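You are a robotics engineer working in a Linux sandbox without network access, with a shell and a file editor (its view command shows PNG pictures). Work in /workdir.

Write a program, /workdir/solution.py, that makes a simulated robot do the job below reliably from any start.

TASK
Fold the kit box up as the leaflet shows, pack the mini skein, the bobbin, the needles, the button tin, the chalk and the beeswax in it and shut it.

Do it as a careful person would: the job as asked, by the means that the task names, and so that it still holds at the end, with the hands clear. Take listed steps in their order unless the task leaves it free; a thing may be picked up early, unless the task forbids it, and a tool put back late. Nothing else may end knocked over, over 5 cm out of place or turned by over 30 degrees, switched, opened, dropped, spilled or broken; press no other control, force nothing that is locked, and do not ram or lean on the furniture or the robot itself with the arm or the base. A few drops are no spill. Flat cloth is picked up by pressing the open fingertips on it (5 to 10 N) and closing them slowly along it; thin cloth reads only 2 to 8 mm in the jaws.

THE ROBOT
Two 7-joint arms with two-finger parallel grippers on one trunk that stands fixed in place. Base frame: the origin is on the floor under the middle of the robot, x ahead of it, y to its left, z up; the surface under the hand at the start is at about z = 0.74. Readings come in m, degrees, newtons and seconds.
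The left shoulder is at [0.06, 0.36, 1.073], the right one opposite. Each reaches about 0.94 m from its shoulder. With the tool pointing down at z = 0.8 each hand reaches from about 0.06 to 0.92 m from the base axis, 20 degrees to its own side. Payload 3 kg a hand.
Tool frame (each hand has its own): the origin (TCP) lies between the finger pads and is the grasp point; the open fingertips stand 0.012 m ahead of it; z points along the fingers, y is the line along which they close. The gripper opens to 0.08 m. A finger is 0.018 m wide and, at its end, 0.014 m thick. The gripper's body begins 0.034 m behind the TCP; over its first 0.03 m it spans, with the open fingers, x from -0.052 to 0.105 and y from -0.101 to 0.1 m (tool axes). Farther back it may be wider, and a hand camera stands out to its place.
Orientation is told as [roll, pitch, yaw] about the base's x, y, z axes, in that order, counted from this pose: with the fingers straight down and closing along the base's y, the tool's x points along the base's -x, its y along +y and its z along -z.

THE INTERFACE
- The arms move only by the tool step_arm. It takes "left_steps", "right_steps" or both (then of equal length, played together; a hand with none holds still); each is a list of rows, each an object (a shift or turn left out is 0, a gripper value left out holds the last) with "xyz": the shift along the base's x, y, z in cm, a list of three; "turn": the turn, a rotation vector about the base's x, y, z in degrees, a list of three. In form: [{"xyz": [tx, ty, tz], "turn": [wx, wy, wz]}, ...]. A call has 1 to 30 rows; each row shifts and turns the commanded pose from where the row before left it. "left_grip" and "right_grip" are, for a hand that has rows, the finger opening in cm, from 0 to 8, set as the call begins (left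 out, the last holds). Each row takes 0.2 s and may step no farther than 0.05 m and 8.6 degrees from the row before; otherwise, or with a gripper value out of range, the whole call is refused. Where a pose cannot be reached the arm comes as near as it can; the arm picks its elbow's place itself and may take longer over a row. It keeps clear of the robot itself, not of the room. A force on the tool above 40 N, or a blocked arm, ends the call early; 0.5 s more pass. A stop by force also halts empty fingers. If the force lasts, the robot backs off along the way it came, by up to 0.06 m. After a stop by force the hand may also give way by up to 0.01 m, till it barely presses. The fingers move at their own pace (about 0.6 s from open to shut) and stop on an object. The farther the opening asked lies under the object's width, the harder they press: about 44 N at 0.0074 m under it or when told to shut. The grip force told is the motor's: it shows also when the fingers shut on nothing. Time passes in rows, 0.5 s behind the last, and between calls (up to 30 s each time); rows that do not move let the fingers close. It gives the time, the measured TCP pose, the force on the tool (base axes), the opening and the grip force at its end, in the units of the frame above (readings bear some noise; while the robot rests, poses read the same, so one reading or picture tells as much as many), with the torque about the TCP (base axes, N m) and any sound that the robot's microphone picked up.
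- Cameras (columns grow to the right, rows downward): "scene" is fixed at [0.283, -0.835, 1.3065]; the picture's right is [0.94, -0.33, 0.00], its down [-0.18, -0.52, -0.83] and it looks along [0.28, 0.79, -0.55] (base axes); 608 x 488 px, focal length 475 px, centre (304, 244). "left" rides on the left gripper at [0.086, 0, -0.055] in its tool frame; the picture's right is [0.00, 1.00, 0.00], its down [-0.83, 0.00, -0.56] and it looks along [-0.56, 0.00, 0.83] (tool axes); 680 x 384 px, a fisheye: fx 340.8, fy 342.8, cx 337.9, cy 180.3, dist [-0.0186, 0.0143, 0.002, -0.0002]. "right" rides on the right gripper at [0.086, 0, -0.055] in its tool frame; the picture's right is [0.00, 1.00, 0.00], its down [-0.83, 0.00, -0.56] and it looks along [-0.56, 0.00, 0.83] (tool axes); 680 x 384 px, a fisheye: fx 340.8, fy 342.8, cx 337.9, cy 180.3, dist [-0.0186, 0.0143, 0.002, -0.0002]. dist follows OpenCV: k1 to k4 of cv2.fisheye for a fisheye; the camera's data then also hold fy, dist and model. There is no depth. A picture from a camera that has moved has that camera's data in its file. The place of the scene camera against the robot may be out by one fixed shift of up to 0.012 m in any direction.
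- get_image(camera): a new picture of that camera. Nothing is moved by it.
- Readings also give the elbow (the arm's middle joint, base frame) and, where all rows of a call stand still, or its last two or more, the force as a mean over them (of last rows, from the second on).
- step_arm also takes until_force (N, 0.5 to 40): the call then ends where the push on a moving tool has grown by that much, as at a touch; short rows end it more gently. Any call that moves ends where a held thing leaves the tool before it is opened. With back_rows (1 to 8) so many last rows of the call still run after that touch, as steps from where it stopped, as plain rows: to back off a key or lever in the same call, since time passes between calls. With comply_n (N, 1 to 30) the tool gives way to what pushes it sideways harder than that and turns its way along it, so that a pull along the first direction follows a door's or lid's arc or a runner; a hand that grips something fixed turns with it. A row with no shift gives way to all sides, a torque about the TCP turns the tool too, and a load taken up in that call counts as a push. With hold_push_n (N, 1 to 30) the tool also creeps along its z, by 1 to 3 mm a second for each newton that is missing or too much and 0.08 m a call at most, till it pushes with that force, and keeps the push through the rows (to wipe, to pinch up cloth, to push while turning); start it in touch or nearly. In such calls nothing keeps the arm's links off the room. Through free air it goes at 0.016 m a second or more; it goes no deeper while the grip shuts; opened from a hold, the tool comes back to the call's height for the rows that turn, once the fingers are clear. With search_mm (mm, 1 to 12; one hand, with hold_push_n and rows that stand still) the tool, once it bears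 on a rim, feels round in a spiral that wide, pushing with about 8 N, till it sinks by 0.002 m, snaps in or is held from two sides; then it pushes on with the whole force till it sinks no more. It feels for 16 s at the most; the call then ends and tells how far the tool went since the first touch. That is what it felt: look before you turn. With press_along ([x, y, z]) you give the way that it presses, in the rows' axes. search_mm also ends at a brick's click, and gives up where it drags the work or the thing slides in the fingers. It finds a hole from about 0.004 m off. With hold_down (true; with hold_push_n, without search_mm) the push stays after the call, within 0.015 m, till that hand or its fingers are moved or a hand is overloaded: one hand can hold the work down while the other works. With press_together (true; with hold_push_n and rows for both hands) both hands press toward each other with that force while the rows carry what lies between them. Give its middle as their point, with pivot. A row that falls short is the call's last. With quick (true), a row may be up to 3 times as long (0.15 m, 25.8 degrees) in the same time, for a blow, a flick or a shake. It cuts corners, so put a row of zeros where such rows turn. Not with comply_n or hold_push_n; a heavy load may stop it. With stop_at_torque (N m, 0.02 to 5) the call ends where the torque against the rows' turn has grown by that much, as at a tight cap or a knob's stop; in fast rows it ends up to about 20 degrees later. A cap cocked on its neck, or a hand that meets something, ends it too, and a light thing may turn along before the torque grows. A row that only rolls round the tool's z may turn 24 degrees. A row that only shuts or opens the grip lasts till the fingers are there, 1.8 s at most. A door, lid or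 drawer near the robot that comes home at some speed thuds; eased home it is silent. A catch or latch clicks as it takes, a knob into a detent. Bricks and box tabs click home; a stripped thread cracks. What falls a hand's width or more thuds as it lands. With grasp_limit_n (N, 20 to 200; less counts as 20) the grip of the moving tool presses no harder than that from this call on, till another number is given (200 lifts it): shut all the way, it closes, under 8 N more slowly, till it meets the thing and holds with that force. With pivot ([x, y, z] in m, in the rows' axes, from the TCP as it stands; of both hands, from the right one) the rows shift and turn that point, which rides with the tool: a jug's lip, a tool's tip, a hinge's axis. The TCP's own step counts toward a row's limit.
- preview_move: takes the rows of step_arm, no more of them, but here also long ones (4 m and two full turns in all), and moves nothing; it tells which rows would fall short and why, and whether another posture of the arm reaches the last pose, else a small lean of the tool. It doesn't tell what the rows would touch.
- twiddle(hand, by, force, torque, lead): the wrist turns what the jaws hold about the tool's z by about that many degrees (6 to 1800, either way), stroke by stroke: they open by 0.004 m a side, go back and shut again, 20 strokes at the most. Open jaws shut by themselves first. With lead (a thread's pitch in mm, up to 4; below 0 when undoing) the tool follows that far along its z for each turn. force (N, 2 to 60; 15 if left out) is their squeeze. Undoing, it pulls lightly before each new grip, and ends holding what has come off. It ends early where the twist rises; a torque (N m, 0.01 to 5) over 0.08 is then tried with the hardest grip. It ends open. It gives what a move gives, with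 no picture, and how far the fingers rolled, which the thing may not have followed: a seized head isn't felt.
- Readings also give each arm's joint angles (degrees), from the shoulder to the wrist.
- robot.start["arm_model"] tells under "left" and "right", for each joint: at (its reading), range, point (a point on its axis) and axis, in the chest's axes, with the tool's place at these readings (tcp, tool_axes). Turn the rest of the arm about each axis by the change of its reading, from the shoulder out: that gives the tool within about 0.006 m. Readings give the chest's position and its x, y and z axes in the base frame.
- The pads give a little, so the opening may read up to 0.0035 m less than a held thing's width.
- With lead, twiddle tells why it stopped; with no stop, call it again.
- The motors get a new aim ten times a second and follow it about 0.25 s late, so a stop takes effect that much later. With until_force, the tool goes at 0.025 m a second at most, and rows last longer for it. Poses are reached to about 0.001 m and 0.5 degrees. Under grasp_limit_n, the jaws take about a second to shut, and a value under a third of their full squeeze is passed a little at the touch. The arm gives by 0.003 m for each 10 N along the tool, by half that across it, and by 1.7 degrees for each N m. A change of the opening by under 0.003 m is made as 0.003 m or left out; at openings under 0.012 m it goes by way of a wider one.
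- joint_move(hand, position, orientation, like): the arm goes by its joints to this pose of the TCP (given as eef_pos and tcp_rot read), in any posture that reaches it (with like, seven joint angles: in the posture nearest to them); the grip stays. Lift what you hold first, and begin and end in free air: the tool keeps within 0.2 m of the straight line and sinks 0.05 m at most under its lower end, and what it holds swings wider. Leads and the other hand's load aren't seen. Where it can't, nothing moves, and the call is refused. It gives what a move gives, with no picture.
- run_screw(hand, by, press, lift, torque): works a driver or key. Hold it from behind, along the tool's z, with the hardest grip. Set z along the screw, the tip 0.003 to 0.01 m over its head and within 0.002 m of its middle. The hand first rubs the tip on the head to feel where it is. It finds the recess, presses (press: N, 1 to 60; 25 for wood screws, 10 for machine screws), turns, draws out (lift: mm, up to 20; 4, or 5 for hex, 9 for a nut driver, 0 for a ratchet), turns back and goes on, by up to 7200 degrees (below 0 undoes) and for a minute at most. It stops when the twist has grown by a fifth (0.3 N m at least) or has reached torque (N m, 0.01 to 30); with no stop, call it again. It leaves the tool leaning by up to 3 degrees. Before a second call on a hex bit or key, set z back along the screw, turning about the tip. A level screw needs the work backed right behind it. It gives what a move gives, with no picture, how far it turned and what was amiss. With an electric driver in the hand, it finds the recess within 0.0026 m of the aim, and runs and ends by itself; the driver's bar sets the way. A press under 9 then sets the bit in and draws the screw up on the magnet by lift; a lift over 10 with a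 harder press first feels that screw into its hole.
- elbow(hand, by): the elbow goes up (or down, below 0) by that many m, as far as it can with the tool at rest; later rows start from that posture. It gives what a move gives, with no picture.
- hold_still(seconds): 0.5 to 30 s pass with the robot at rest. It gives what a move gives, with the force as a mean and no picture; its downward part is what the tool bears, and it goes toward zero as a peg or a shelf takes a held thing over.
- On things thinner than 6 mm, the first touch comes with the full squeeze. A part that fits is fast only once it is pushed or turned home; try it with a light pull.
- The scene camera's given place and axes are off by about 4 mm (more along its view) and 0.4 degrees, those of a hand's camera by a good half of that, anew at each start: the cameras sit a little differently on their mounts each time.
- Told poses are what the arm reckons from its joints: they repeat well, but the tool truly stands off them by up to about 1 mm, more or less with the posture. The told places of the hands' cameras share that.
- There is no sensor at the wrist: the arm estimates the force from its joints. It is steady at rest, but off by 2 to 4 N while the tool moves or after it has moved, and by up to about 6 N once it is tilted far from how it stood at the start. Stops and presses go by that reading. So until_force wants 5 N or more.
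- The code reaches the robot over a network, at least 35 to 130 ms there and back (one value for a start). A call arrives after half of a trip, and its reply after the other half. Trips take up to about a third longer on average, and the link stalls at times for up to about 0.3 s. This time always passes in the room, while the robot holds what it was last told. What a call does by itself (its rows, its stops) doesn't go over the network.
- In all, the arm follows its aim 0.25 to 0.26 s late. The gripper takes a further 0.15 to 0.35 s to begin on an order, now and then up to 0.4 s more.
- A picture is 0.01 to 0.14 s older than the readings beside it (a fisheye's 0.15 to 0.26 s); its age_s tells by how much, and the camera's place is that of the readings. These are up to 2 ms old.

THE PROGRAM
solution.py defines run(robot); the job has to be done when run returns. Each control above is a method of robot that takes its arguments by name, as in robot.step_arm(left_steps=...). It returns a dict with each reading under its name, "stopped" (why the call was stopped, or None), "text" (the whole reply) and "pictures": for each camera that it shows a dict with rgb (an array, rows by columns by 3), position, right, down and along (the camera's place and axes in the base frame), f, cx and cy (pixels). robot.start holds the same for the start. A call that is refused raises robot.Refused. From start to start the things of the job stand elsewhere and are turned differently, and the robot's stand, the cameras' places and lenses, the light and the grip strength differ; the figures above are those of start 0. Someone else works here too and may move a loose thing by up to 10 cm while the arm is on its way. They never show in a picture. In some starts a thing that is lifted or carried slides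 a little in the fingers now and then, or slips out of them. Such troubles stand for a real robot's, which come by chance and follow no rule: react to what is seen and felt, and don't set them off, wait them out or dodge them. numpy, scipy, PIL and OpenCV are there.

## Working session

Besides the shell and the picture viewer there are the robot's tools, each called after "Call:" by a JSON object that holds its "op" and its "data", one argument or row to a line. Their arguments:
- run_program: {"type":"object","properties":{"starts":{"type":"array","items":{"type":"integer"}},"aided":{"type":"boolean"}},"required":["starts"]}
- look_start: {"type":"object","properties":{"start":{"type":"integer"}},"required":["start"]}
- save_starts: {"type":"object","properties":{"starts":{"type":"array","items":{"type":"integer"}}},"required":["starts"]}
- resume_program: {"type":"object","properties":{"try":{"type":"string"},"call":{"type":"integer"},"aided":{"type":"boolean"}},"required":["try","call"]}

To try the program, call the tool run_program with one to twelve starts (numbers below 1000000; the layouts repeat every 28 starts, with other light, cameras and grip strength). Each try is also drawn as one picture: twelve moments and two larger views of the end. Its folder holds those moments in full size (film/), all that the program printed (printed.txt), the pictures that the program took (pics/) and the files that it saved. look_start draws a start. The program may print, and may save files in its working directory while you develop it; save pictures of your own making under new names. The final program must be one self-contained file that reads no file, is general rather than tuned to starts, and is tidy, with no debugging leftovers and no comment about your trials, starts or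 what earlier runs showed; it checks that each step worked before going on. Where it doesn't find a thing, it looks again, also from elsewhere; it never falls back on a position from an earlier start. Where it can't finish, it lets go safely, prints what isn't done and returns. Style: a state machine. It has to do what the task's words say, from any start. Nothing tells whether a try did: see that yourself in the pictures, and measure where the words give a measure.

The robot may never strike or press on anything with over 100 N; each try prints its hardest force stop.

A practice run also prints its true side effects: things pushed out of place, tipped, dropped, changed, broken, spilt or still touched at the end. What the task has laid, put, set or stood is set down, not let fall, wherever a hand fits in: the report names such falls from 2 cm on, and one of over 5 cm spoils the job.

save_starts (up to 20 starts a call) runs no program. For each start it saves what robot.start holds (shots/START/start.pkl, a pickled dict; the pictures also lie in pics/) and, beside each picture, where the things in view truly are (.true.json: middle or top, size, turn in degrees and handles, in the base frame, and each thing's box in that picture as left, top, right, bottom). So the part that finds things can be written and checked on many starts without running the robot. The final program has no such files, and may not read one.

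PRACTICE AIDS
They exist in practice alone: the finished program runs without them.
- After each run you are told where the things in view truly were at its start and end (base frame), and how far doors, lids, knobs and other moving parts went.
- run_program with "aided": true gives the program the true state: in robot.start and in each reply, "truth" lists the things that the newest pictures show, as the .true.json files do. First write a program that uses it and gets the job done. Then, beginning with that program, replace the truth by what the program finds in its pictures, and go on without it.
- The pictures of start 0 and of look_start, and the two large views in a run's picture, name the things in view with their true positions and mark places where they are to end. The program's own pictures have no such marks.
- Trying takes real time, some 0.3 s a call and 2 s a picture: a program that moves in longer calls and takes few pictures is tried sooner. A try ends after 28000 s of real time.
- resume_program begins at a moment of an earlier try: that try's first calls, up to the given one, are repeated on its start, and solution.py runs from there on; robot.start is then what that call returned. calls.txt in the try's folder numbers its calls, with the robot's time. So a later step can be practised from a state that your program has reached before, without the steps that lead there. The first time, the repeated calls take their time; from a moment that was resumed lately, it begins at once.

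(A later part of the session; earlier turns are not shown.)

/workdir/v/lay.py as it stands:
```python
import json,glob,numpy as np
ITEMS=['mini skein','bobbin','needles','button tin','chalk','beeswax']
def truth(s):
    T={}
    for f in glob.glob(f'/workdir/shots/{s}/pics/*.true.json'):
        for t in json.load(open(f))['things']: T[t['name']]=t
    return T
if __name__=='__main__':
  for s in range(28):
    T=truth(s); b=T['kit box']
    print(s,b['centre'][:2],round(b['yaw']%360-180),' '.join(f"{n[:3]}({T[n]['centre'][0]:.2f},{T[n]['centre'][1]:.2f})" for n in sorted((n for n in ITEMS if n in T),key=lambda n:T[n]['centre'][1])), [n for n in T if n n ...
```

```bash
cd /workdir && cat src/b_vision.py src/b_vision2.py src/dev.py; cat e.py res.py mk.sh
```

```text
# ---------------------------------------------------------------------------------- pictures

GRID = 0.004
GRID_X, GRID_Y = np.arange(0.1, 1.1, GRID), np.arange(-0.8, 0.7, GRID)
TABLE_GRID = np.stack(np.meshgrid(GRID_X, GRID_Y, [TABLE_Z], indexing="ij"), -1)[:, :, 0]
CARD_WARMTH = 0.26
BLEED = 0.5          # pixels by which blur spreads the card's colour


class Picture:
    """A hand camera's picture, taken with open jaws. Its colours are the log ratios warmth
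    (red to blue), green and light, each less that of the table top."""

    def __init__(self, hand, shot, mount, table=None):
        self.hand = hand
        self.told = np.array(shot["position"]), np.array([shot["right"], shot["down"], shot["along"]])
        self.focal, self.centre = np.array([shot["f"], shot["fy"]]), np.array([shot["cx"], shot["cy"]])
        self.lens = np.polynomial.Polynomial([1, *shot["dist"]])
        self.correct(mount)
        red, green, blue = cv2.split(np.log(cv2.GaussianBlur(shot["rgb"].astype(np.float32), (0, 0), 1) + 4))
        colours = np.dstack([red - blue, green - (red + blue) / 2, (red + green + blue) / 3])
        right, down = np.abs(np.indices(red.shape).T - self.centre[::-1]).T[::-1] / self.focal[:, None, None]
        down[:int(self.centre[1])] = 0
        self.valid = ~((right > 0.29) & (down > np.where(right < 0.64, 0.2, 0.36)))
        samples = self.from_above(colours)[np.outer(np.abs(GRID_X - 0.62) < 0.2, np.abs(GRID_Y) < 0.5)]
        samples = samples[np.isfinite(samples[:, 0])]
        warmth = np.percentile(samples[:, 0], 15) if table is None else table[0]
        self.table = np.median(samples[np.abs(samples[:, 0] - warmth) < 0.07], axis=0)
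        self.colours = colours - self.table
        warmth = self.colours[..., 0]
        self.card = np.interp(warmth, [0.1, 0.28, 0.55, 0.7], [-1, 1, 1, -1]).astype(np.float32) * self.valid

    def correct(self, mount):
        """Applies the shift and turn by which the camera sits off its told place."""
        position, axes = self.told
        self.position = position + mount[:3] @ axes
        self.axes = Rotation.from_rotvec(mount[3:]).as_matrix() @ axes

    def project(self, points):
        local = (points - self.position) @ self.axes.T
        radius = np.linalg.norm(local[..., :2], axis=-1, keepdims=True) + 1e-9
        angle = np.minimum(np.arctan2(radius, local[..., 2:]), 1.5)
        return self.centre + self.focal * local[..., :2] / radius * angle * self.lens(angle ** 2)

    def rays(self, pixels):
        """Unit directions in the camera's axes."""
        flat = (pixels - self.centre) / self.focal
        angle = radius = np.linalg.norm(flat, axis=-1, keepdims=True) + 1e-9
        for _ in range(6):
            angle = radius / self.lens(angle ** 2)
        return np.concatenate([flat / radius * np.sin(angle), np.cos(angle)], axis=-1)

    def onto_table(self, ways):
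        return (self.position + ways * (TABLE_Z - self.position[2]) / np.minimum(ways[..., 2:], -1e-3))[..., :2]

    @staticmethod
    def sample(image, pixels):
        return cv2.remap(image, pixels.astype(np.float32), None, cv2.INTER_LINEAR)

    def shows(self, pixels):
        return self.sample(self.valid.astype(np.float32), pixels) > 0.99

    def from_above(self, image):
        """The image as it falls on the table grid, with NaN where nothing is seen."""
        pixels = self.project(TABLE_GRID)
        view = self.sample(image, pixels)
        view[~self.shows(pixels)] = np.nan
        return view


# ----------------------------------------------------------------------------------- the box

def mirrored(*half):
    return [*half, *[(-u, v) for u, v in half[::-1]]]


def panel_name(side, part, end=None):
    return " ".join(filter(None, [{NEAR: "near", FAR: "far"}[side], {FRONT: "front", BACK: "back"}.get(end), part]))


def blank_panels():
    """Each panel's parent, the way from its crease outward, and its outline in the flat blank,
    which begins on the crease."""
    top, inner = HALF_V + WALL, HALF_V + WALL + WALL_TOP
    lid, edge, rim = -HALF_V - BACK_WALL, HALF_U + WALL, LID_U + WING
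    panels = {
        "floor": (None, (0, 0), mirrored((HALF_U, -HALF_V), (HALF_U, HALF_V))),
        "front wall": ("floor", (0, 1), mirrored((HALF_U, HALF_V), (HALF_U, top))),
        "wall top": ("front wall", (0, 1), mirrored((HALF_U, top), (HALF_U, inner))),
        "inner wall": ("wall top", (0, 1), mirrored((0.0975, inner), (0.0975, inner + INNER))),
        "back wall": ("floor", (0, -1), mirrored((HALF_U, -HALF_V), (HALF_U, lid))),
        "lid": ("back wall", (0, -1), mirrored((LID_U, lid), (LID_U, -LID_END))),
        "flap": ("lid", (0, -1), mirrored((0.092, -LID_END), (0.08, -LID_END - FLAP))),
    }
    wall = [(HALF_U, -EAR_V), (HALF_U, EAR_V), (edge, EAR_V), (edge, -EAR_V)]
    ear = [(0.1045, EAR_V), (0.152, EAR_V), (0.152, 0.142), (0.143, 0.163), (0.1045, 0.163)]
    wing = [(LID_U, -0.166), (0.113, -0.171), (0.128, -0.187), (rim, -0.214), (rim, -0.337), (LID_U, -0.355)]
    for side in (NEAR, FAR):
        panels[panel_name(side, "wall")] = "floor", (side, 0), np.multiply(wall, (side, 1))
        panels[panel_name(side, "wing")] = "lid", (side, 0), np.multiply(wing, (side, 1))
        for end in (FRONT, BACK):
            panels[panel_name(side, "ear", end)] = panel_name(side, "wall"), (0, end), np.multiply(ear, (side, end))
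    return panels


PANELS = blank_panels()


def rim_points():
    """Points round both faces of every panel, as rows of panel, place and way along the rim."""
    rims = []
    for index, (_, _, outline) in enumerate(PANELS.values()):
        for z in (-HALF_CARD, HALF_CARD):
            rim = []
            for start, way in zip(outline, np.roll(outline, -1, axis=0) - outline):
                length = np.linalg.norm(way)
                rim += [(index, *(start + way * share), z, *way / length, 0)
                        for share in np.linspace(0, 1, 1 + int(length / 0.008), endpoint=False)]
            rims.append(np.array(rim))
    return np.vstack(rims), np.cumsum([len(rim) for rim in rims])[:-1]


RIMS, RIM_ENDS = rim_points()


class Box:
    """Where the box lies and how far each crease is folded, in degrees."""

    def __init__(self, frame, angles):
        self.frame, self.angles = frame, {name: angles.get(name, 0.0) for name in PANELS}

    def folded(self, angles):
        return Box(self.frame, {**self.angles, **angles})

    def rims(self):
        """The rim points and the ways along the rim, in the base frame."""
        swings = Rotation.from_rotvec([np.array([dv, -du, 0]) * self.angles[name]
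                                       for name, (_, (du, dv), _) in PANELS.items()], degrees=True).as_matrix()
        places = {None: (self.frame.axes, self.frame.to_base([0, 0, HALF_CARD]))}
        for (name, (parent, _, outline)), swing in zip(PANELS.items(), swings):
            rotation, shift = places[parent]
            crease = np.array([*outline[0], 0])
            places[name] = rotation @ swing, shift + rotation @ (crease - swing @ crease)
        rotations, shifts = (np.array([places[name][k] for name in PANELS])[RIMS[:, 0].astype(int)] for k in (0, 1))
        return np.einsum("nij,nj->ni", rotations, RIMS[:, 1:4]) + shifts, np.einsum("nij,nj->ni", rotations, RIMS[:, 4:])


def silhouette(pixels, shape):
    mask = np.zeros(shape, np.uint8)
    for face in np.split(np.round(16 * pixels).astype(np.int32), RIM_ENDS):
        cv2.fillPoly(mask, [face], 1, shift=4)
    return mask


def overlap(box, pictures):
    """Card less bare ground within the box's silhouettes, in pixels."""
    points = box.rims()[0]
    return sum(float(picture.card[silhouette(picture.project(points), picture.card.shape) > 0].sum())
               for picture in pictures)


def search_table(box, pictures):
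    """The box of that shape where its footprint covers the most card."""
    card = np.nansum([picture.from_above(picture.card) for picture in pictures], axis=0).clip(-1, 1)
    middle = 115

    def match(yaw):
        points = Box(Frame(0, 0, yaw), box.angles).rims()[0]
        footprint = silhouette(points[:, 1::-1] / GRID + middle, (2 * middle + 1,) * 2)
        cover = cv2.filter2D(card, -1, footprint.astype(np.float32), borderType=cv2.BORDER_CONSTANT)
        row, column = np.unravel_index(cover.argmax(), cover.shape)
        return cover.max(), GRID_X[row], GRID_Y[column], yaw

    return Box(Frame(*max(map(match, range(-60, 61, 2)))[1:]), box.angles)


def search_angle(box, name, pictures):
    """The box with that crease at its best angle; where nothing tells, it stays as it was."""
    expected = box.angles[name]
    angle = max([expected, *range(0, 105, 4)],
                key=lambda angle: overlap(box.folded({name: angle}), pictures) - 4 * abs(angle - expected))
    return box.folded({name: angle})


def trace_outline(box, picture, reach):
    """Looks for the card's border within `reach` pixels of the silhouette's. Gives the rim
    points where it is found, the rays to it, and how many rim points were tried."""
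    points, ways = box.rims()
    pixels = picture.project(points)
    along = picture.project(points + 0.001 * ways) - pixels
    normals = along[:, ::-1] * [1, -1] / (np.linalg.norm(along, axis=1, keepdims=True) + 1e-9)
    mask = silhouette(pixels, picture.card.shape).astype(np.float32)

    def lines(offsets, chosen=slice(None)):
        return pixels[chosen, None] + normals[chosen, None] * np.array(offsets)[:, None]

    normals *= np.where(np.diff(picture.sample(mask, lines([-3, 3]))) < 0, 1, -1)
    on_border = (picture.sample(mask, lines([-6, -3, -1, 1.7, 4, 7])) > 0.5) == [1, 1, 1, 0, 0, 0]
    chosen = np.flatnonzero(on_border.all(axis=1) & picture.shows(lines([-reach - 4, reach + 4])).all(axis=1))
    if not len(chosen):
        return chosen, np.zeros((0, 3)), 0
    offsets = np.arange(-reach - 4, reach + 4.1, 0.5)
    profiles = picture.sample(picture.colours[..., 0].copy(), lines(offsets, chosen)).clip(0, CARD_WARMTH + 0.04)
    steps = cv2.filter2D(profiles, -1, np.linspace(1, -1, 13)[None] / 3.5)[:, 8:-8]
    best = (steps * (1 - 0.3 * (offsets[8:-8] / reach) ** 2)).argmax(axis=1)
    found = (steps[np.arange(len(chosen)), best] > 0.06) & (best > 0) & (best < steps.shape[1] - 1)
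    borders = pixels[chosen] + normals[chosen] * (offsets[8 + best, None] - BLEED)
    return chosen[found], picture.rays(borders[found]), len(chosen)


def fit_box(box, pictures, creases, mounts=None):
    """Fits the place and those creases to the card's border, and with `mounts` the cameras'
    too. Gives the box and the share of its silhouettes' border that the pictures bear out."""
    expected = np.array([box.angles[name] for name in creases])
    values = np.r_[box.frame.x, box.frame.y, box.frame.yaw, expected, np.zeros(12 if mounts else 0)]
    spreads = np.r_[0.1, 0.1, 20, np.full(len(creases), 8), np.tile(np.repeat([0.0015, 0.003], 3), 2 if mounts else 0)]
    prior = values.copy()

    def unpack(values):
        if mounts:
            mounts.update(zip(HANDS, values[-12:].reshape(2, 6)))
            for picture in pictures:
                picture.correct(mounts[picture.hand])
        return Box(Frame(*values[:3]), {**box.angles, **dict(zip(creases, values[3:]))})

    def misses(values):
        points, ways = unpack(values).rims()
        parts = []
        for picture, (chosen, rays, _) in zip(pictures, traces):
            sight = points[chosen] - picture.position
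            normals = np.cross(rays @ picture.axes, ways[chosen])
            angles = (sight * normals).sum(axis=1) / np.linalg.norm(sight, axis=1) / np.linalg.norm(normals, axis=1)
            parts.append(angles * picture.focal[0])
        return np.concatenate(parts)

    def errors(values):
        pixels = misses(values)
        return np.r_[0.3 * pixels / (1 + (pixels / (reach / 3)) ** 2) ** 0.25, (values - prior) / spreads]

    for reach in (20, 10, 5, 5):
        traces = [trace_outline(unpack(values), picture, reach) for picture in pictures]
        values = least_squares(errors, values, x_scale=spreads, max_nfev=8).x
    return unpack(values), np.sum(np.abs(misses(values)) < 2.5) / max(60, sum(trace[2] for trace in traces))


# -------------------------------------------------------------------------------- the things

def oblong(length, width, corner=0.0):
    ways = heading(np.arange(7.5, 360, 15)).T
    return np.sign(ways) * [length / 2 - corner, width / 2 - corner] + corner * ways


class Kind(NamedTuple):
    hue: tuple        # its range in degrees, from warmth toward green
    strength: tuple   # the range of that colour's strength
    coloured: tuple   # the heights between which it has that colour
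    outline: object   # from above, as it lies between jaws that close along y
    symmetry: int     # the least turn after which it can be gripped alike
    slot: tuple       # its (u, v) in the box

    @property
    def width(self):
        return np.ptp(self.outline[:, 1])


HEXAGON = 0.02 * heading(np.arange(0, 360, 60)).T
KINDS = {
    "mini skein": Kind((135, 168), (0.5, 3), (0.006, 0.016), oblong(0.065, 0.035, 0.015), 180, (0.038, -0.0575)),
    "bobbin": Kind((-60, 9), (0.47, 0.8), (0, 0.021), oblong(0.034, 0.034, 0.017), 10, (-0.038, 0.069)),
    "needles": Kind((230, 290), (0.22, 1), (0, 0.016), oblong(0.08, 0.024), 180, (-0.038, -0.05)),
    "button tin": Kind((170, 200), (0.35, 2), (0.012, 0.018), oblong(0.046, 0.046, 0.023), 10, (-0.038, 0.021)),
    "chalk": Kind((-8, 10), (0.8, 3), (0, 0.017), oblong(0.052, 0.04), 180, (0.038, 0.0105)),
    "beeswax": Kind((10.5, 25), (0.6, 3), (0, 0.017), HEXAGON, 60, (0.038, 0.066)),
}
WAYS = heading(np.arange(0, 360, 7.5)).T


class Thing(NamedTuple):
    name: str
    place: object     # (x, y)
    yaw: float
    misfit: float     # how far its silhouette is from the expected one, in metres
    distance: float   # from the camera

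    def outline(self):
        return self.place + KINDS[self.name].outline @ turn("z", self.yaw)[:2, :2].T


def fit_thing(name, picture, pixels):
    """Fits the thing's outline to a patch's border, by how far each reaches in every direction."""
    kind = KINDS[name]
    eye, height = picture.position[:2], picture.position[2] - TABLE_Z
    shadow = ((picture.onto_table(picture.rays(pixels) @ picture.axes) - eye) @ WAYS.T).max(axis=0)
    reach = np.min([shadow * (1 - z / height) for z in kind.coloured], axis=0)
    yaws = np.arange(kind.symmetry)
    left = reach - (kind.outline @ turn("z", -yaws[:, None])[:, :2, :2] @ WAYS.T).max(axis=1)
    places = 2 * left @ WAYS / len(WAYS)
    left -= places @ WAYS.T
    best = left.std(axis=1).argmin()
    misfit = left[best].std() + 0.3 * abs(left[best].mean())
    return Thing(name, eye + places[best], float(yaws[best]), misfit, np.hypot(np.linalg.norm(places[best]), height))


def spot_things(picture):
    """Every patch of a thing's colour, fitted as that thing."""
    strength, hue = cv2.cartToPolar(picture.colours[..., 0], picture.colours[..., 1], angleInDegrees=True)
    things = []
    for name, kind in KINDS.items():
        mask = (((hue - kind.hue[0]) % 360 < np.ptp(kind.hue)) & picture.valid
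                & (kind.strength[0] < strength) & (strength < kind.strength[1])).astype(np.uint8)
        mask = cv2.morphologyEx(mask, cv2.MORPH_CLOSE, np.ones((3, 3)))
        for border in cv2.findContours(mask, cv2.RETR_EXTERNAL, cv2.CHAIN_APPROX_NONE)[0]:
            x, y, width, height = cv2.boundingRect(border)
            if mask[y:y + height, x:x + width].sum() > max(40, 0.3 * cv2.contourArea(cv2.convexHull(border))):
                things.append(fit_thing(name, picture, border[:, 0].astype(float)))
    return things


# --------------------------------------------------------------------------------- the table

def grid_cells(places):
    """(column, row) in the table grid."""
    return (places[..., 1::-1] - [GRID_Y[0], GRID_X[0]]) / GRID


def first_border(views, axis, lines, within):
    """The first of these grid lines along which the colour changes nearly everywhere."""
    changes = seen = 0
    for view in views:
        view = np.moveaxis(view, axis, 0)[:, within]
        change = np.abs(view[lines - 1] - view[lines + 1])
        changes += (change > [0.04, 0.04, 0.08]).any(axis=-1).sum(axis=1)
        seen += np.isfinite(change[..., 0]).sum(axis=1)
    borders = lines[changes > 0.45 * seen + 10]
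    if not len(borders):
        raise Setback("the table's border is not in sight")
    return borders[0]


class Table:
    """The table's front edge, its left end, where the room's wall is, and what stands on it."""

    def __init__(self, pictures, box, things):
        covered = silhouette(grid_cells(box.rims()[0]), TABLE_GRID.shape[:2])
        for thing in things:
            cv2.circle(covered, np.round(grid_cells(thing.place)).astype(int).tolist(), 13, 1, -1)
        covered = cv2.dilate(covered, np.ones((5, 5))) > 0
        views = np.array([picture.from_above(picture.colours) for picture in pictures])
        views[:, covered] = np.nan
        near = views.copy()
        near[[np.linalg.norm(TABLE_GRID - picture.position, axis=-1) > 0.6 for picture in pictures]] = np.nan
        inward = np.flatnonzero(GRID_X < box.frame.x)[:0:-1]
        self.edge = GRID_X[first_border(near, 0, inward, (GRID_Y > -0.6) & (GRID_Y < 0.45))] - GRID / 2
        outward = np.flatnonzero(GRID_Y > 0.4)[:-1]
        self.end = GRID_Y[first_border(near, 1, outward, (GRID_X > self.edge) & (GRID_X < self.edge + 0.5))] + GRID
        bare = (np.abs(views) < [0.08, 0.08, 0.45]).all(axis=-1).any(axis=0)
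        taken = np.isfinite(views[..., 0]).any(axis=0) & ~bare
        taken = cv2.morphologyEx(taken.astype(np.uint8), cv2.MORPH_OPEN, np.ones((7, 7))) > 0
        self.obstacles = TABLE_GRID[taken & (GRID_X[:, None] > self.edge + 0.1) & (GRID_Y < self.end - 0.03)][:, :2]


# ---- dev harness ----
np.set_printoptions(precision=4, suppress=True, linewidth=200)
AB={'left side':'LS','right side':'RS','left front ear':'LFE','right front ear':'RFE','left back ear':'LBE','right back ear':'RBE','front wall':'FW','wall top':'WT','inner wall':'IW','back wall':'BW','lid':'LID','left lid wing':'LW','right lid wing':'RW','lid flap':'FL'}
import sys, builtins
_LOG=open('log.txt','a')
LOUD=False
def dprint(*a):
    builtins.print(*a,file=_LOG,flush=True)
    if LOUD: builtins.print(*a)
_MODEL={'left': {'at': [-13.8, -38.74, 2.68, 157.16, 1.88, 61.6, -12.63], 'range': [[-164.0, 164.0], [-99.0, 99.0], [-164.0, 164.0], [6.0, 174.0], [-164.0, 164.0], [-33.0, 179.0], [-209.0, 119.0]], 'point': [[0.06, 0.36, 0.0], [0.06, 0.36, 0.0], [-0.1321, 0.3128, 0.2465], [-0.0687, 0.3244, 0.298], [0.2997, 0.4041, 0.1877], [0.2997, 0.4041, 0.1877], [0.3855, 0.4233, 0.0807]], 'axis': [[0.0, 0.0, -1.0], [-0.2386, 0.9711, 0.0], [0.6078, 0.1493, -0.7799], [-0.2029, 0.9788, 0.0293], [-0.8581, -0.1921, 0.4762], [-0.2183, 0.9759, 0.0004], [0.0006, -0.0003, 1.0]], 'slides': [False, False, False, False, False, False, False], 'tcp': [0.3855, 0.4234, -0.0193], 'tool_axes': [[-1.0, 0.0004, 0.0006], [0.0004, 1.0, 0.0003], [-0.0006, 0.0003, -1.0]]}, 'right': {'at': [35.13, 10.5, 4.61, 106.44, -0.93, 63.12, 40.11], 'range': [[-164.0, 164.0], [-99.0, 99.0], [-164.0, 164.0], [6.0, 174.0], [-164.0, 164.0], [-33.0, 179.0], [-209.0, 119.0]], 'point': [[0.06, -0.36, 0.0], [0.06, -0.36, 0.0], [0.1071, -0.3269, 0.3107], [0.1694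, -0.2749, 0.2957], [0.4608, -0.0314, 0.1956], [0.4608, -0.0314, 0.1956], [0.5281, 0.0253, 0.0885]], 'axis': [[0.0, 0.0, 1.0], [-0.5755, 0.8178, 0.0], [0.149, 0.1048, 0.9833], [-0.6382, 0.7697, 0.0146], [0.6823, 0.5743, -0.4524], [-0.6439, 0.7651, 0.0001], [-0.0004, -0.0001, -1.0]], 'slides': [False, False, False, False, False, False, False], 'tcp': [0.5281, 0.0252, -0.0115], 'tool_axes': [[-1.0, 0.0004, 0.0004], [0.0004, 1.0, -0.0001], [-0.0004, -0.0001, -1.0]]}}
class DevArms(Arms):
    def __init__(s,robot):
        robot.start.setdefault('arm_model',_MODEL); s.T={}; s.n=0; s.A={}; s.quiet=False; s.shown={}; super().__init__(robot); s.upd(robot.start)
    def upd(s,r):
        for t in r.get('truth',[]) or []:
            s.T[t['name']]=t
            k=t['name'][8:]
            if k in AB: s.A[AB[k]]=t['now']
    def call(s,name,**a):
        s.n+=1; r=super().call(name,**a); s.upd(r); return r
    def true_frame(s):
        b=s.T['kit box']; return Frame(b['centre'][0],b['centre'][1],b['yaw']%360-180)
    def state(s,all=False):
        if 'kit box' not in s.T: return ''
        b=s.T['kit box']; c=s.frame.from_base(b['centre'])*1000
        ch={k:round(v) for k,v in s.A.items() if all or round(v)!=s.shown.get(k,0)}; s.shown.update(ch)
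        return f" | {c[0]:.0f},{c[1]:.0f} y{b['yaw']%360-180-s.frame.yaw:.0f}"+(f" t{b['tilt']}" if b['tilt'] else '')+' '+' '.join(f'{k}={v}' for k,v in ch.items())
    def log(s,hs=HANDS,tag=''):
        fr=sys._getframe(2)
        while fr.f_code.co_name in('set_grip','move','wait','creep'): fr=fr.f_back
        m=f"#{s.n} {tag or fr.f_code.co_name[:10]}"
        f=lambda a,d=0:','.join(f'{x:.{d}f}' for x in a)
        for h in hs:
            m+=f" {h[0].upper()} {f(s.pose(h)[0]*1000)} F{f(s.force(h))}"+(f" w{s.opening(h)*1000:.1f}" if 0.0003<s.opening(h)<0.079 else '')
            m+=f" s{s.swivel(h):.0f}"
            if h==LEFT and s.reply['left_elbow'][1]>0.385: m+=f" EL{s.reply['left_elbow'][1]:.2f}"
        if s.reply['stopped']: m+=' STOP '+str(s.reply['stopped'])[:80]
        for l in s.reply['text'].split('\n'):
            if not l.startswith(('t:','left_','right_','chest','stopped in','stops so far')) and 'joints allow' not in l and l.strip(): m+=' ['+l[:200]+']'
        dprint(f"{s.reply['t']:.0f}s "+m+s.state())
    def move(s,paths,*a,tag='',**k):
        try: super().move(paths,*a,**k)
        finally: s.log(paths,tag)
    def travel(s,h,*a):
        try: super().travel(h,*a)
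        finally: s.log([h],'travel')
    def wait(s,t):
        super().wait(t); s.log()
    def pic(s,c):
        r=s.call('get_image',camera=c); dprint('   pic',c,s.state(True)); return r['pictures'][c]
LONG={'RS':'near wall','LS':'far wall','RFE':'near front ear','LFE':'far front ear','RBE':'near back ear','LBE':'far back ear','FW':'front wall','WT':'wall top','IW':'inner wall','BW':'back wall','LID':'lid','RW':'near wing','LW':'far wing','FL':'flap'}
import time, pickle
class DevEyes(Eyes):
    def report(s,tag):
        a=s.arms; m=f'   == {tag} #{a.n} ({s.box.frame.x:.3f},{s.box.frame.y:.3f},{s.box.frame.yaw:.1f}) q={s.q:.2f}'
        if 'kit box' in a.T:
            t=a.true_frame(); m+=f' err {(s.box.frame.x-t.x)*1e3:.1f},{(s.box.frame.y-t.y)*1e3:.1f},{s.box.frame.yaw-t.yaw:.1f}'
        m+=' '+' '.join(f'{k}={s.box.angles[n]:.0f}'+(f'/{a.A[k]:.0f}' if k in a.A else '') for k,n in LONG.items() if s.box.angles[n] or abs(a.A.get(k,0))>1)
        dprint(m)
    q=0
    def refit(s,*x):
        b,s.q=super().refit(*x); return b,s.q
    def track_box(s,*x):
        t=time.process_time()
        try: return super().track_box(*x)
        finally: s.report(f'track {time.process_time()-t:.1f}s')
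    def survey(s):
        super().survey(); s.report('survey'); dprint('   table',s.table.edge,s.table.end,len(s.table.obstacles),{h:(m*1e3).round(1) for h,m in s.mounts.items()})
    def note_things(s,p):
        f=super().note_things(p); T=s.arms.T
        dprint('   things',' '.join(f"{n[:4]}"+(f"({(t.place[0]-T[n]['centre'][0])*1e3:.0f},{(t.place[1]-T[n]['centre'][1])*1e3:.0f})" if n in T else f"{t.place.round(3)}")+f"m{t.misfit*1e3:.1f}" for n,t in f.items()))
        return f
_Arms,_Eyes=Arms,Eyes
Arms,Eyes=DevArms,DevEyes
def print(*a):
    builtins.print(*a); dprint('***',*a)
def save(j,tag):
    e=j.eyes; pickle.dump(dict(mounts=e.mounts,tc=e.table_colours,frame=(j.arms.frame.x,j.arms.frame.y,j.arms.frame.yaw),angles=e.box.angles,things={n:tuple(t) for n,t in e.things.items()},table=e.table and e.table.__dict__,packed=j.packed,latched=j.latched),open(f'state_{j.arms.n:03d}_{tag}.pkl','wb'))
def load(j,d):
    e=j.eyes; e.mounts=d['mounts']; e.table_colours=d['tc']; j.arms.frame=Frame(*d['frame']); e.box=Box(j.arms.frame,d['angles']); e.things={n:Thing(*t) for n,t in d['things'].items()}
    e.table=Table.__new__(Table); e.table.__dict__=d['table']; j.packed=d['packed']; j.latched=d['latched']
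STATES=['survey','place_blank','fold_sides','fold_front_ears','fold_front','fold_back','fold_wings','pack','shut']
class Stop(Exception): pass
STOP=None; RESUME=None; MAXSET=6
def wrap(name):
    f=getattr(Job,name)
    def g(j):
        dprint(f'=== {name} #{j.arms.n}'); save(j,name)
        if name==STOP or j.setbacks>=MAXSET: raise Stop
        try: return f(j)
        except Setback: j.setbacks+=1; raise
    setattr(Job,name,g)
for _n in STATES: wrap(_n)
Job.setbacks=0
def run(robot):
    j=Job(robot)
    try:
        if RESUME:
            import base64,zlib
            load(j,pickle.loads(zlib.decompress(base64.b64decode(RESUME[1])))); j.arms.n=RESUME[2]; j.run(getattr(j,RESUME[0]))
        else: j.run(j.survey)
    except Stop: print('stopped')
    print('END',j.arms.state(True))
MAXSET=4
# usage: res.py runs/X/state_NNN_name.pkl [extra python lines] -> e.py, builds solution
import sys,zlib,base64,re,os
f=sys.argv[1]; n,name=re.match(r'state_(\d+)_(\w+)\.pkl',os.path.basename(f)).groups()
open('/workdir/e.py','w').write(f"RESUME=({name!r},{base64.b64encode(zlib.compress(open(f,'rb').read()))!r},{int(n)})\n"+'\n'.join(sys.argv[2:])+'\n')
os.system('/workdir/mk.sh e.py'); print('resume at call',int(n))
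#!/bin/bash
cd /workdir; cat src/a_base.py $(ls src/b_*.py src/c_*.py src/d_*.py 2>/dev/null) src/dev.py "$@" > solution.py; python3 -m py_compile solution.py
```

```bash
cd /workdir && cat kin.py; cat v/k2.py; cat v/vis.py; ls runs | tail -15; ls runs/083_start17; grep -E '==|\*\*\*|things|table|STOP|\[' runs/083_start17/log.txt | cut -c1-220 | head -60
```

```text
import pickle,numpy as np
from scipy.spatial.transform import Rotation as Rot
from scipy.optimize import least_squares
S=pickle.load(open('/workdir/shots/5/start.pkl','rb')); M=S['arm_model']; C=np.array(S['chest position'])
def fk(h,q):
    m=M[h]; R=np.eye(3); t=np.zeros(3); P=[]; AX=[]
    for a,ax,p,qq in zip(m['at'],m['axis'],m['point'],q):
        ax=np.array(ax)/np.linalg.norm(ax); p=np.array(p); P.append(R@p+t+C); AX.append(R@ax)
        Rj=Rot.from_rotvec(ax*np.radians(qq-a)).as_matrix()
        t=t+R@(p-Rj@p); R=R@Rj
    return R@np.array(m['tcp'])+t+C, R@np.array(m['tool_axes']).T, np.array(P), np.array(AX)
LO=np.array(M['left']['range'])[:,0]; HI=np.array(M['left']['range'])[:,1]
def step(h,q,p,R,n=30):
    q=np.array(q,float)
    for _ in range(n):
        t,Rt,P,A=fk(h,q); e=np.r_[p-t,Rot.from_matrix(R@Rt.T).as_rotvec()]
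        if np.linalg.norm(e)<1e-4: break
        J=np.r_[np.cross(A,t-P).T,A.T]
        q=np.clip(q+np.degrees(J.T@np.linalg.solve(J@J.T+1e-4*np.eye(6),e)),LO,HI)
    return q,np.linalg.norm(e[:3])
def swivel(h,q):
    t,R,P,A=fk(h,q); s,e,w=P[1],P[3],P[5]; d=(w-s)/np.linalg.norm(w-s); up=np.array([0,0,1.])-d[2]*d; up/=np.linalg.norm(up)
    o=(e-s)-((e-s)@d)*d; return np.degrees(np.arctan2(o@np.cross(up,d),o@up))   # + = elbow to the left
def ik(h,p,R,sw=0,q0=None):
    if q0 is None:
        q0=np.array([0,20,0,100,0,60,-45.]); az=np.degrees(np.arctan2(p[1]-(.36 if h=='left' else -.36),p[0]-.06)); q0[0]=az*(-1 if h=='left' else 1)
        best=None
        for q7 in (-170,-90,0,80):
            q0[6]=q7; r=ik(h,p,R,sw,q0.copy())
            if best is None or r[1]<best[1]-1e-5: best=r
        return best
    def f(q):
        t,Rt,_,_=fk(h,q); return np.r_[p-t,0.3*Rot.from_matrix(R@Rt.T).as_rotvec(),0.001*(swivel(h,q)-sw)]
    r=least_squares(f,np.clip(q0,LO+.1,HI-.1),bounds=(LO,HI),max_nfev=60); return r.x,np.linalg.norm(r.fun[:6])
def spheres(h,q):
    t,R,P,A=fk(h,q); out=[]
    for a,b,r,n in ((P[3],P[5],0.065,'fore'),(P[6]-R[:,2]*0.15,P[6]+R[:,2]*0.01,0.052,'flange'),(P[5],P[6]-R[:,2]*0.107,0.055,'wrist'),(t-R[:,2]*0.065-R[:,1]*0.07,t-R[:,2]*0.065+R[:,1]*0.07,0.035,'hand'),(t-R[:,2]*0.055+R[:,0]*0.086,t-R[:,2]*0.08+R[:,0]*0.03,0.022,'cam')):
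        out+=[(a+(b-a)*s,r,n) for s in np.linspace(0,1,12)]
    return out
def gap(ql,qr):
    A=spheres('left',ql); B=spheres('right',qr)
    D=np.linalg.norm(np.array([a[0] for a in A])[:,None]-np.array([b[0] for b in B])[None],axis=2)-np.array([a[1] for a in A])[:,None]-np.array([b[1] for b in B])[None]
    i,j=np.unravel_index(D.argmin(),D.shape); return round(D[i,j]*1000),A[i][2],B[j][2]
import sys; sys.path.insert(0,'/workdir')
from kin import *
exec(open('/workdir/src/a_base.py').read())
np.set_printoptions(precision=0,suppress=True,linewidth=200)
def sol(h,fr,pose,sw=0):
    p,R=fr.pose_to_base(pose); return ik(h,p-R[:,2]*TIP,R,sw)
def P(side,reach,z,tilt,own,v=-0.26,l=10):
    lean = turn("x", -own * l) @ turn("y", -side * tilt)
    return np.array([side * reach, v, z]) + lean @ [-side * 0.04, 0, 0], tool(-90 * own, -side * tilt, own * l)
for xc in (0.40,0.5,0.605):
  for yc in (0.02,-0.03,-0.08):
    fr=Frame(xc,yc,0)
    for sw in (-25,-45):
        tilt=10
        ql,el=sol('left',fr,P(-1,0.125,0.02,tilt,1)); qr,er=sol('right',fr,at(0.151,-0.26,0.004,tool(0,0,-17)),sw)
        m=f'x{xc} y{yc} sw{sw} near {gap(ql,qr)} e{el:.3f},{er:.3f} q4 {ql[3]:.0f}'
        ql,el=sol('left',fr,at(-0.108,-0.26,0.001,tool(0,-9,0))); qr,er=sol('right',fr,P(1,0.125,0.02,tilt,-1),sw)
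        m+=f' far {gap(ql,qr)} e{el:.3f},{er:.3f} q4 {ql[3]:.0f}'
        ql,el=sol('left',fr,at(-0.06,-0.26,0.01,tool())); qr,er=sol('right',fr,at(0.151,-0.26,0.004,tool(0,0,-17)),sw)
        print(m,'over',gap(ql,qr),f'e{el:.3f} q4 {ql[3]:.0f}')
import sys,json,glob,pickle,time; sys.path.insert(0,'/workdir'); sys.path.insert(0,'/workdir/v')
import geo
exec(''.join(open(f).read() for f in sorted(glob.glob('/workdir/src/[abcd]_*.py'))))
from lay import truth
np.set_printoptions(precision=4,suppress=True,linewidth=200)
def pic(f,mount=np.zeros(6),table=None):
    c=geo.load(f); p=Picture('left' if 'left' in f else 'right',c,mount,table); p.rgb=c['rgb']; p.file=f; return p
def draw(box,p,k=1):
    im=cv2.resize(p.rgb[:,:,::-1],None,fx=k,fy=k,interpolation=cv2.INTER_CUBIC).copy()
    im=np.clip(im*1.4,0,255).astype(np.uint8)
    px=p.project(box.rims()[0])
    for i,face in enumerate(np.split(np.round(16*((px+0.5)*k-0.5)).astype(np.int32),RIM_ENDS)):
        if i%2: cv2.polylines(im,[face],True,(0,0,255),1,cv2.LINE_AA,4)
    return im
def true_pose(T):
    c=[];w=[]
    b=T['kit box']; yaw=b['yaw']%360-180
    return np.array(b['centre'][:2]),yaw
def fine_pose(T):
    "least squares pose of the flat blank from the true hinge places"
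    M={'kit box':(0,0),'kit box front wall':(0,.133),'kit box wall top':(0,.1629),'kit box back wall':(0,-.1328),'kit box lid':(0,-.2605),'kit box lid flap':(0,-.3845),'kit box left side':(.128,0),'kit box right side':(-.128,0),'kit box inner wall':(0,.1925)}
    P=np.array([M[k] for k in M if k in T]); Q=np.array([T[k]['centre'][:2] for k in M if k in T])
    r=least_squares(lambda x:(P@turn('z',x[2])[:2,:2].T+x[:2]-Q).ravel(),[*Q[0],0]); return r.x,np.abs(r.fun).max()
073_start5
074_start5
075_start5
076_start5
077_start5
078_start5
079_start5
080_start5
081_start5
082_start14
082_start16
082_start17
082_start19
082_start21
083_start17
calls.txt
film
film.png
log.txt
pics
printed.txt
solution.py
state_000_survey.pkl
state_010_place_blank.pkl
state_017_place_blank.pkl
state_020_fold_sides.pkl
state_042_fold_sides.pkl
state_063_fold_sides.pkl
state_066_fold_front_ears.pkl
state_083_fold_front_ears.pkl
state_086_fold_front.pkl
state_100_fold_front.pkl
state_113_fold_front.pkl
state_123_fold_front.pkl
state_133_fold_front.pkl
=== survey #0
   things need(1,-1)m1.1 bobb(2,-0)m1.1 butt(0,-1)m0.3 mini(-0,-1)m1.9 chal(1,-1)m1.0 bees(1,-1)m0.7
   == survey #10 (0.391,-0.028,-0.3) q=0.00 err 1.2,0.0,-0.3 
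   table 0.23400000000000012 0.5280000000000011 19743 {'left': array([ 0.8,  0.3, -1. , -0.5, -0.4, -2. ]), 'right': array([ 0.7,  2. , -1.4,  4.6, -2.5, -0.5])}
=== place_blank #10
   == track 0.1s #13 (0.391,-0.028,-0.3) q=0.97 err 1.1,0.1,-0.3 
=== place_blank #17
   == track 0.1s #20 (0.400,-0.127,0.4) q=0.96 err 1.4,-0.0,0.4 
=== fold_sides #20
   == track 0.1s #23 (0.400,-0.127,0.4) q=0.97 err 1.5,-0.3,0.4 RS=1/0 LS=0/0
=== fold_sides #42
   == track 0.2s #45 (0.401,-0.127,0.4) q=0.92 err 1.2,-0.4,0.4 RS=87/88 LS=1/-0 RFE=0/-12 RBE=0/-12
=== fold_sides #63
   == track 0.2s #66 (0.403,-0.129,0.2) q=0.87 err 1.2,-0.6,0.2 RS=88/88 LS=88/88 RFE=0/-12 LFE=0/-13 RBE=0/-12 LBE=0/-13
=== fold_front_ears #66
   == track 0.2s #69 (0.403,-0.129,0.1) q=0.94 err 1.2,-0.8,0.1 RS=88/88 LS=88/88 RFE=-12/-12 LFE=-12/-13 RBE=0/-12 LBE=0/-13
=== fold_front_ears #83
   == track 0.2s #86 (0.404,-0.129,0.2) q=0.94 err 1.4,-0.0,0.2 RS=89/88 LS=89/88 RFE=91/92 LFE=92/93 RBE=0/-12 LBE=0/-13
=== fold_front #86
   == track 0.2s #89 (0.404,-0.129,0.1) q=0.94 err 1.3,-0.1,0.1 RS=89/88 LS=89/88 RFE=90/92 LFE=91/93 RBE=0/-12 LBE=0/-13 FW=3/0 WT=-5/-0 IW=-4/-0
191s #96 raise_fron L -60,99,101 F0,2,-4 w40.2 s-2 [left hand out of reach, approached as far as the arm can: row 15 (row 15: the arm would meet the other arm; short by 0.009 m and 1.0 degrees)] | 1,-1 y-0 FW=78
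*** Setback while trying to fold the front wall and lock its tabs: the left hand fell short
195s #98 back_off L -53,126,129 F2,-1,-5 w40.2 s-1 R -106,-97,96 F0,-1,1 w39.8 s51 [right hand out of reach, approached as far as the arm can: row 5 (row 5: joint 4 at its end (1 is at the shoulder); short by 0.02 m and 
*** Setback while backing off: the right hand fell short
196s #99 back_off L -50,138,131 F-0,0,-2 w40.2 s-1 R -105,-99,96 F1,-0,1 w39.8 s52 [right hand out of reach, approached as far as the arm can: row 1 (row 1: joint 4 at its end (1 is at the shoulder); short by 0.01 m and 
*** Setback while backing off: the right hand fell short
197s #100 back_off L -48,150,130 F1,-2,-2 w40.2 s-0 R -104,-102,96 F0,-1,1 w39.8 s52 [right hand out of reach, approached as far as the arm can: row 1 (row 1: joint 4 at its end (1 is at the shoulder); short by 0.01 m an
*** Setback while backing off: the right hand fell short
=== fold_front #100
   == track 0.9s #103 (0.411,-0.192,2.3) q=0.94 err 0.9,-0.8,0.3 RS=88/88 LS=89/88 RFE=90/91 LFE=91/92 RBE=0/-12 LBE=0/-13 FW=38/36 WT=-1/1 IW=0/1
   == track 0.2s #106 (0.411,-0.192,2.3) q=0.99 err 0.7,-1.1,0.3 RS=89/88 LS=89/88 RFE=90/91 LFE=91/92 RBE=0/-12 LBE=0/-13 FW=38/36 WT=-2/1 IW=1/1
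207s #108 take_wall R -99,-84,114 F1,-1,1 w39.8 s73 L -59,231,124 F0,-1,-2 w40.2 s-0 [right hand out of reach, approached as far as the arm can: row 12 (row 12: joint 4 at its end (1 is at the shoulder); short by 0.011 m
*** Setback while trying to fold the front wall and lock its tabs: the right hand fell short
208s #109 back_off L -57,251,132 F1,-2,-2 w40.2 s1 R -99,-96,113 F0,0,1 w39.8 s76 [right hand out of reach, approached as far as the arm can: row 2 (row 2: joint 4 at its end (1 is at the shoulder); short by 0.016 m and 
*** Setback while backing off: the right hand fell short
=== fold_front #113
   == track 0.2s #116 (0.411,-0.192,2.3) q=0.99 err 0.5,-1.0,0.3 RS=89/88 LS=89/88 RFE=90/91 LFE=91/92 RBE=0/-12 LBE=0/-13 FW=38/36 WT=-3/1 IW=2/1
222s #118 take_wall R -99,-87,114 F2,-2,0 w39.8 s74 L -59,230,124 F-0,-1,-1 w40.2 s-0 [right hand out of reach, approached as far as the arm can: row 12 (row 12: joint 4 at its end (1 is at the shoulder); short by 0.013 
*** Setback while trying to fold the front wall and lock its tabs: the right hand fell short
223s #119 back_off L -57,252,132 F0,-2,-3 w40.2 s1 R -99,-98,114 F0,1,1 w39.8 s76 [right hand out of reach, approached as far as the arm can: row 2 (row 2: joint 4 at its end (1 is at the shoulder); short by 0.016 m and 
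*** Setback while backing off: the right hand fell short
=== fold_front #123
   == track 0.2s #126 (0.411,-0.192,2.3) q=0.98 err 0.5,-0.9,0.3 RS=89/88 LS=89/88 RFE=90/91 LFE=92/92 RBE=0/-12 LBE=0/-13 FW=38/36 WT=-4/1 IW=3/1
237s #128 take_wall R -99,-86,114 F2,0,0 w39.8 s74 L -60,230,124 F3,0,-2 w40.2 s-0 [right hand out of reach, approached as far as the arm can: row 12 (row 12: joint 4 at its end (1 is at the shoulder); short by 0.013 m a
*** Setback while trying to fold the front wall and lock its tabs: the right hand fell short
238s #129 back_off L -58,252,132 F-1,-0,-2 w40.2 s1 R -99,-97,113 F1,-2,1 w39.8 s76 [right hand out of reach, approached as far as the arm can: row 2 (row 2: joint 4 at its end (1 is at the shoulder); short by 0.016 m an
*** Setback while backing off: the right hand fell short
=== fold_front #133
*** stopped
*** END  | -1,1 y-0 LFE=92 FW=36 WT=1 LS=88 IW=1 RFE=91 RS=88 LBE=-13 RBE=-12 BW=0 RW=1 LID=0 FL=0 LW=0
```

```bash
cd /workdir && ls v; cat v/t_plan.py; cat v/lay.py | head -40; sed -n 1,200p runs/083_start17/log.txt | cut -c1-150 | sed -n 60,112p
```

```text
a.png
b.png
ch.py
col.py
e_front.py
k1.py
k2.py
lay.py
m.png
m1.png
m2.png
m3.png
t_avg.py
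t_bias.py
t_blank.py
t_cal.py
t_col.py
t_end.py
t_it.py
t_it2.py
t_plan.py
t_tab.py
vis.py
exec(open('/workdir/v/vis.py').read())
off={'mini skein':90,'needles':90,'chalk':90,'beeswax':30,'bobbin':0,'button tin':0}
EDGE={0:.43,1:.43,2:.33,3:.28,4:.28,5:.38,6:.28,7:.33,8:.23,9:.33,10:.38,11:.38,12:.23,13:.28,14:.23,15:.28,16:.43,17:.23,18:.23,19:.43,20:.23,21:.33,22:.38,23:.38,24:.23,25:.38,26:.28,27:.28}
class R: 
    start=pickle.load(open('shots/5/start.pkl','rb'))
a=Arms(R)
fb=first_border
def first_border(v,axis,l,w): return fb(v,axis,l,w) if axis else int(round((EDGE[s]-0.1)/GRID))
for s in range(28):
    ps=[pic(f'shots/{s}/pics/000_{h}.png') for h in HANDS]
    T=truth(s); c,yaw=true_pose(T); b=Box(Frame(*c,yaw),{})
    th=[Thing(n,np.array(T[n]['centre'][:2]),(T[n]['yaw']+off[n])%KINDS[n].symmetry,0,0) for n in KINDS]
    t=Table(ps,b,th); g=work_place(t,th,0.27,-0.12); w=[b.frame,g]
    L=T.get('kit box leaflet')
    if L:
        P=np.stack(np.meshgrid(np.arange(-0.1,0.2,0.004),np.arange(-0.21,0.211,0.004)),-1).reshape(-1,2)
        t.obstacles=P@turn('z',L['yaw']+90)[:2,:2].T+L['centre'][:2]
    else: print('(no leaflet)',end='')
    pts=np.vstack([t.obstacles,outlines(th)]); pts=np.c_[pts,0*pts[:,0]]
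    parts = [np.array([np.min(o, axis=0), np.max(o, axis=0)]) for _, _, o in PANELS.values()]
    gap=lambda f:min(clearance(f.from_base(pts)[:,:2],p) for p in parts)
    gs=[gap(x.toward(y,k)) for x,y in ((b.frame,w[0]),w) for k in np.linspace(0,1,9)]
    print(s,'goal %.3f %.3f len %.2f gap0 %.0f min %.0f'%(g.x,g.y,b.frame.distance(g),gs[0]*1e3,min(gs)*1e3),'y2 %.3f'%work_place(t,th,0.143,0).y,end=' ')
    a.frame=g
    for i,x in enumerate(th):
        y,h,f=plan_grasp(a,x,th[i+1:],t)
        if h<0.012 or f<0.004: print('[%s %.0f h%.0f f%.0f]'%(x.name[:4],y,h*1e3,f*1e3),end='')
    print()

import json,glob,numpy as np
ITEMS=['mini skein','bobbin','needles','button tin','chalk','beeswax']
def truth(s):
    T={}
    for f in glob.glob(f'/workdir/shots/{s}/pics/*.true.json'):
        for t in json.load(open(f))['things']: T[t['name']]=t
    return T
if __name__=='__main__':
  for s in range(28):
    T=truth(s); b=T['kit box']
    print(s,b['centre'][:2],round(b['yaw']%360-180),' '.join(f"{n[:3]}({T[n]['centre'][0]:.2f},{T[n]['centre'][1]:.2f})" for n in sorted((n for n in ITEMS if n in T),key=lambda n:T[n]['centre'][1])), [n for n in T if n not in ITEMS and not n.startswith('kit')])
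121s #60 run R 76,0,25 F6,-2,12 s-17 | 1,-1 y-0 
124s #61 run R 133,-0,41 F-1,-0,0 s-20 L -111,-1,2 F-2,1,4 s-2 | 1,-1 y-0 LFE=-13 LS=88 RS=91 LBE=-13
125s #62 run R 133,0,110 F-0,-2,-1 s-17 L -124,0,111 F-1,-0,-5 s0 | 1,-1 y-0 RS=88
127s #63 run L -140,199,160 F0,-1,-2 s1 R 139,-200,160 F0,-1,1 s-10 | 1,-1 y-0 
=== fold_sides #63
130s #64 go_home L 21,199,200 F1,0,-1 s1 R 16,-339,201 F1,-0,-0 s17 | 1,-1 y-0 
   == track 0.2s #66 (0.403,-0.129,0.2) q=0.87 err 1.2,-0.6,0.2 RS=88/88 LS=88/88 RFE=0/-12 LFE=0/-13 RBE=0/-12 LBE=0/-13
=== fold_front_ears #66
131s #67 go_home L 19,199,200 F-0,-1,-2 s1 R 15,-340,200 F1,-2,-1 s17 | -1,1 y-0 
   == track 0.2s #69 (0.403,-0.129,0.1) q=0.94 err 1.2,-0.8,0.1 RS=88/88 LS=88/88 RFE=-12/-12 LFE=-12/-13 RBE=0/-12 LBE=0/-13
133s #70 fold_ear L 18,199,200 F-0,-1,-2 s1 | -1,1 y-0 
136s #71 take_wall R 104,-64,25 F1,-1,1 w40.2 s-16 L 144,137,24 F0,1,-2 s-8 | -1,1 y-0 
138s #72 take_wall R 101,-65,25 F1,-0,1 w2.7 s-16 | -0,-0 y-0 LS=90
142s #73 fold_ear L 69,79,23 F-0,1,-1 s-6 | -0,-0 y-0 LFE=162
145s #74 fold_ear L 69,79,24 F-0,1,-1 s-6 R 102,-64,25 F1,-1,0 w2.3 s-16 | -0,-0 y-0 LFE=161
149s #75 fold_ear L 71,129,110 F1,0,-1 s-5 | -0,-0 y-0 LFE=93
151s #76 leave_wall R 101,-65,110 F0,-2,-0 w39.8 s-13 | -0,-0 y-0 LS=88
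152s #77 fold_ear L 71,129,110 F1,1,-3 s-5 | -0,-0 y-0 
155s #78 take_wall R -104,-64,25 F-0,-0,1 w39.8 s-26 L -142,138,23 F-0,-1,-1 s0 | -0,-0 y-0 RS=87 RW=1
156s #79 take_wall R -102,-65,25 F1,-0,0 w2.7 s-26 | -0,-0 y-0 RS=90
161s #80 fold_ear L -68,79,24 F1,1,-1 s-0 | -0,1 y-0 RFE=160
164s #81 fold_ear L -68,79,24 F1,1,-1 s-0 R -102,-64,25 F-0,-1,2 w2.7 s-25 | -0,1 y-0 RFE=159
168s #82 fold_ear L -70,130,109 F2,-1,-3 s-0 | -0,-0 y-0 RFE=92
170s #83 leave_wall R -101,-64,111 F-0,-0,-0 w39.8 s28 | -0,-0 y-0 RS=88
=== fold_front_ears #83
173s #84 go_home L 18,200,200 F-1,-0,-2 s1 R 16,-340,200 F1,-0,-0 s21 | -0,-0 y-0 
   == track 0.2s #86 (0.404,-0.129,0.2) q=0.94 err 1.4,-0.0,0.2 RS=89/88 LS=89/88 RFE=91/92 LFE=92/93 RBE=0/-12 LBE=0/-13
=== fold_front #86
174s #87 go_home L 17,200,200 F-2,-1,-2 s1 R 15,-339,200 F2,0,-0 s21 | -1,0 y-0 
   == track 0.2s #89 (0.404,-0.129,0.1) q=0.94 err 1.3,-0.1,0.1 RS=89/88 LS=89/88 RFE=90/92 LFE=91/93 RBE=0/-12 LBE=0/-13 FW=3/0 WT=-5/-0 IW=-4/-0
176s #90 raise_fron L 17,200,200 F-2,-1,-2 w40.2 s1 | -1,0 y-0 
180s #91 take_wall R -104,-75,26 F1,-2,1 w39.8 s26 L -59,230,123 F-0,-2,-2 w40.2 s0 | -1,0 y-0 
181s #92 take_wall R -102,-74,26 F-1,-2,-0 w2.7 s26 | -0,0 y-0 RS=90
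183s #93 raise_fron R -97,-75,71 F-0,-1,-1 w2.7 s19 | 3,0 y-0 t11 RS=79
186s #94 raise_fron L -60,192,32 F-2,4,-3 w40.6 s-2 | 3,-2 y-0 t11 
187s #95 raise_fron L -60,187,32 F1,3,-3 w40.6 s-2 R -101,-76,26 F2,-4,1 w2.3 s24 | 2,-2 y-0 FW=11 WT=7 IW=6 RS=90
191s #96 raise_fron L -60,99,101 F0,2,-4 w40.2 s-2 [left hand out of reach, approached as far as the arm can: row 15 (row 15: the arm would meet the o
*** Setback while trying to fold the front wall and lock its tabs: the left hand fell short
193s #97 back_off R -101,-75,26 F1,-2,0 w39.8 s24 | 6,-62 y2 LFE=92 FW=36 WT=1 IW=1 RFE=91 RS=88
195s #98 back_off L -53,126,129 F2,-1,-5 w40.2 s-1 R -106,-97,96 F0,-1,1 w39.8 s51 [right hand out of reach, approached as far as the arm can: row 5 (
*** Setback while backing off: the right hand fell short
196s #99 back_off L -50,138,131 F-0,0,-2 w40.2 s-1 R -105,-99,96 F1,-0,1 w39.8 s52 [right hand out of reach, approached as far as the arm can: row 1 (
*** Setback while backing off: the right hand fell short
197s #100 back_off L -48,150,130 F1,-2,-2 w40.2 s-0 R -104,-102,96 F0,-1,1 w39.8 s52 [right hand out of reach, approached as far as the arm can: row 1
*** Setback while backing off: the right hand fell short
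=== fold_front #100
200s #101 go_home L 16,200,201 F0,-0,-1 s2 R 15,-340,200 F0,-1,1 s48 | 6,-62 y2 
   == track 0.9s #103 (0.411,-0.192,2.3) q=0.94 err 0.9,-0.8,0.3 RS=88/88 LS=89/88 RFE=90/91 LFE=91/92 RBE=0/-12 LBE=0/-13 FW=38/36 WT=-1/1 IW=0/1
202s #104 go_home L 17,198,201 F0,1,-2 s-1 R -0,-340,200 F1,-0,-0 s43 | -1,1 y-0 
   == track 0.2s #106 (0.411,-0.192,2.3) q=0.99 err 0.7,-1.1,0.3 RS=89/88 LS=89/88 RFE=90/91 LFE=91/92 RBE=0/-12 LBE=0/-13 FW=38/36 WT=-2/1 IW=1/1
204s #107 raise_fron L 17,199,201 F1,3,-3 w40.2 s-1 | -1,1 y-0 
207s #108 take_wall R -99,-84,114 F1,-1,1 w39.8 s73 L -59,231,124 F0,-1,-2 w40.2 s-0 [right hand out of reach, approached as far as the arm can: row 1
*** Setback while trying to fold the front wall and lock its tabs: the right hand fell short
```

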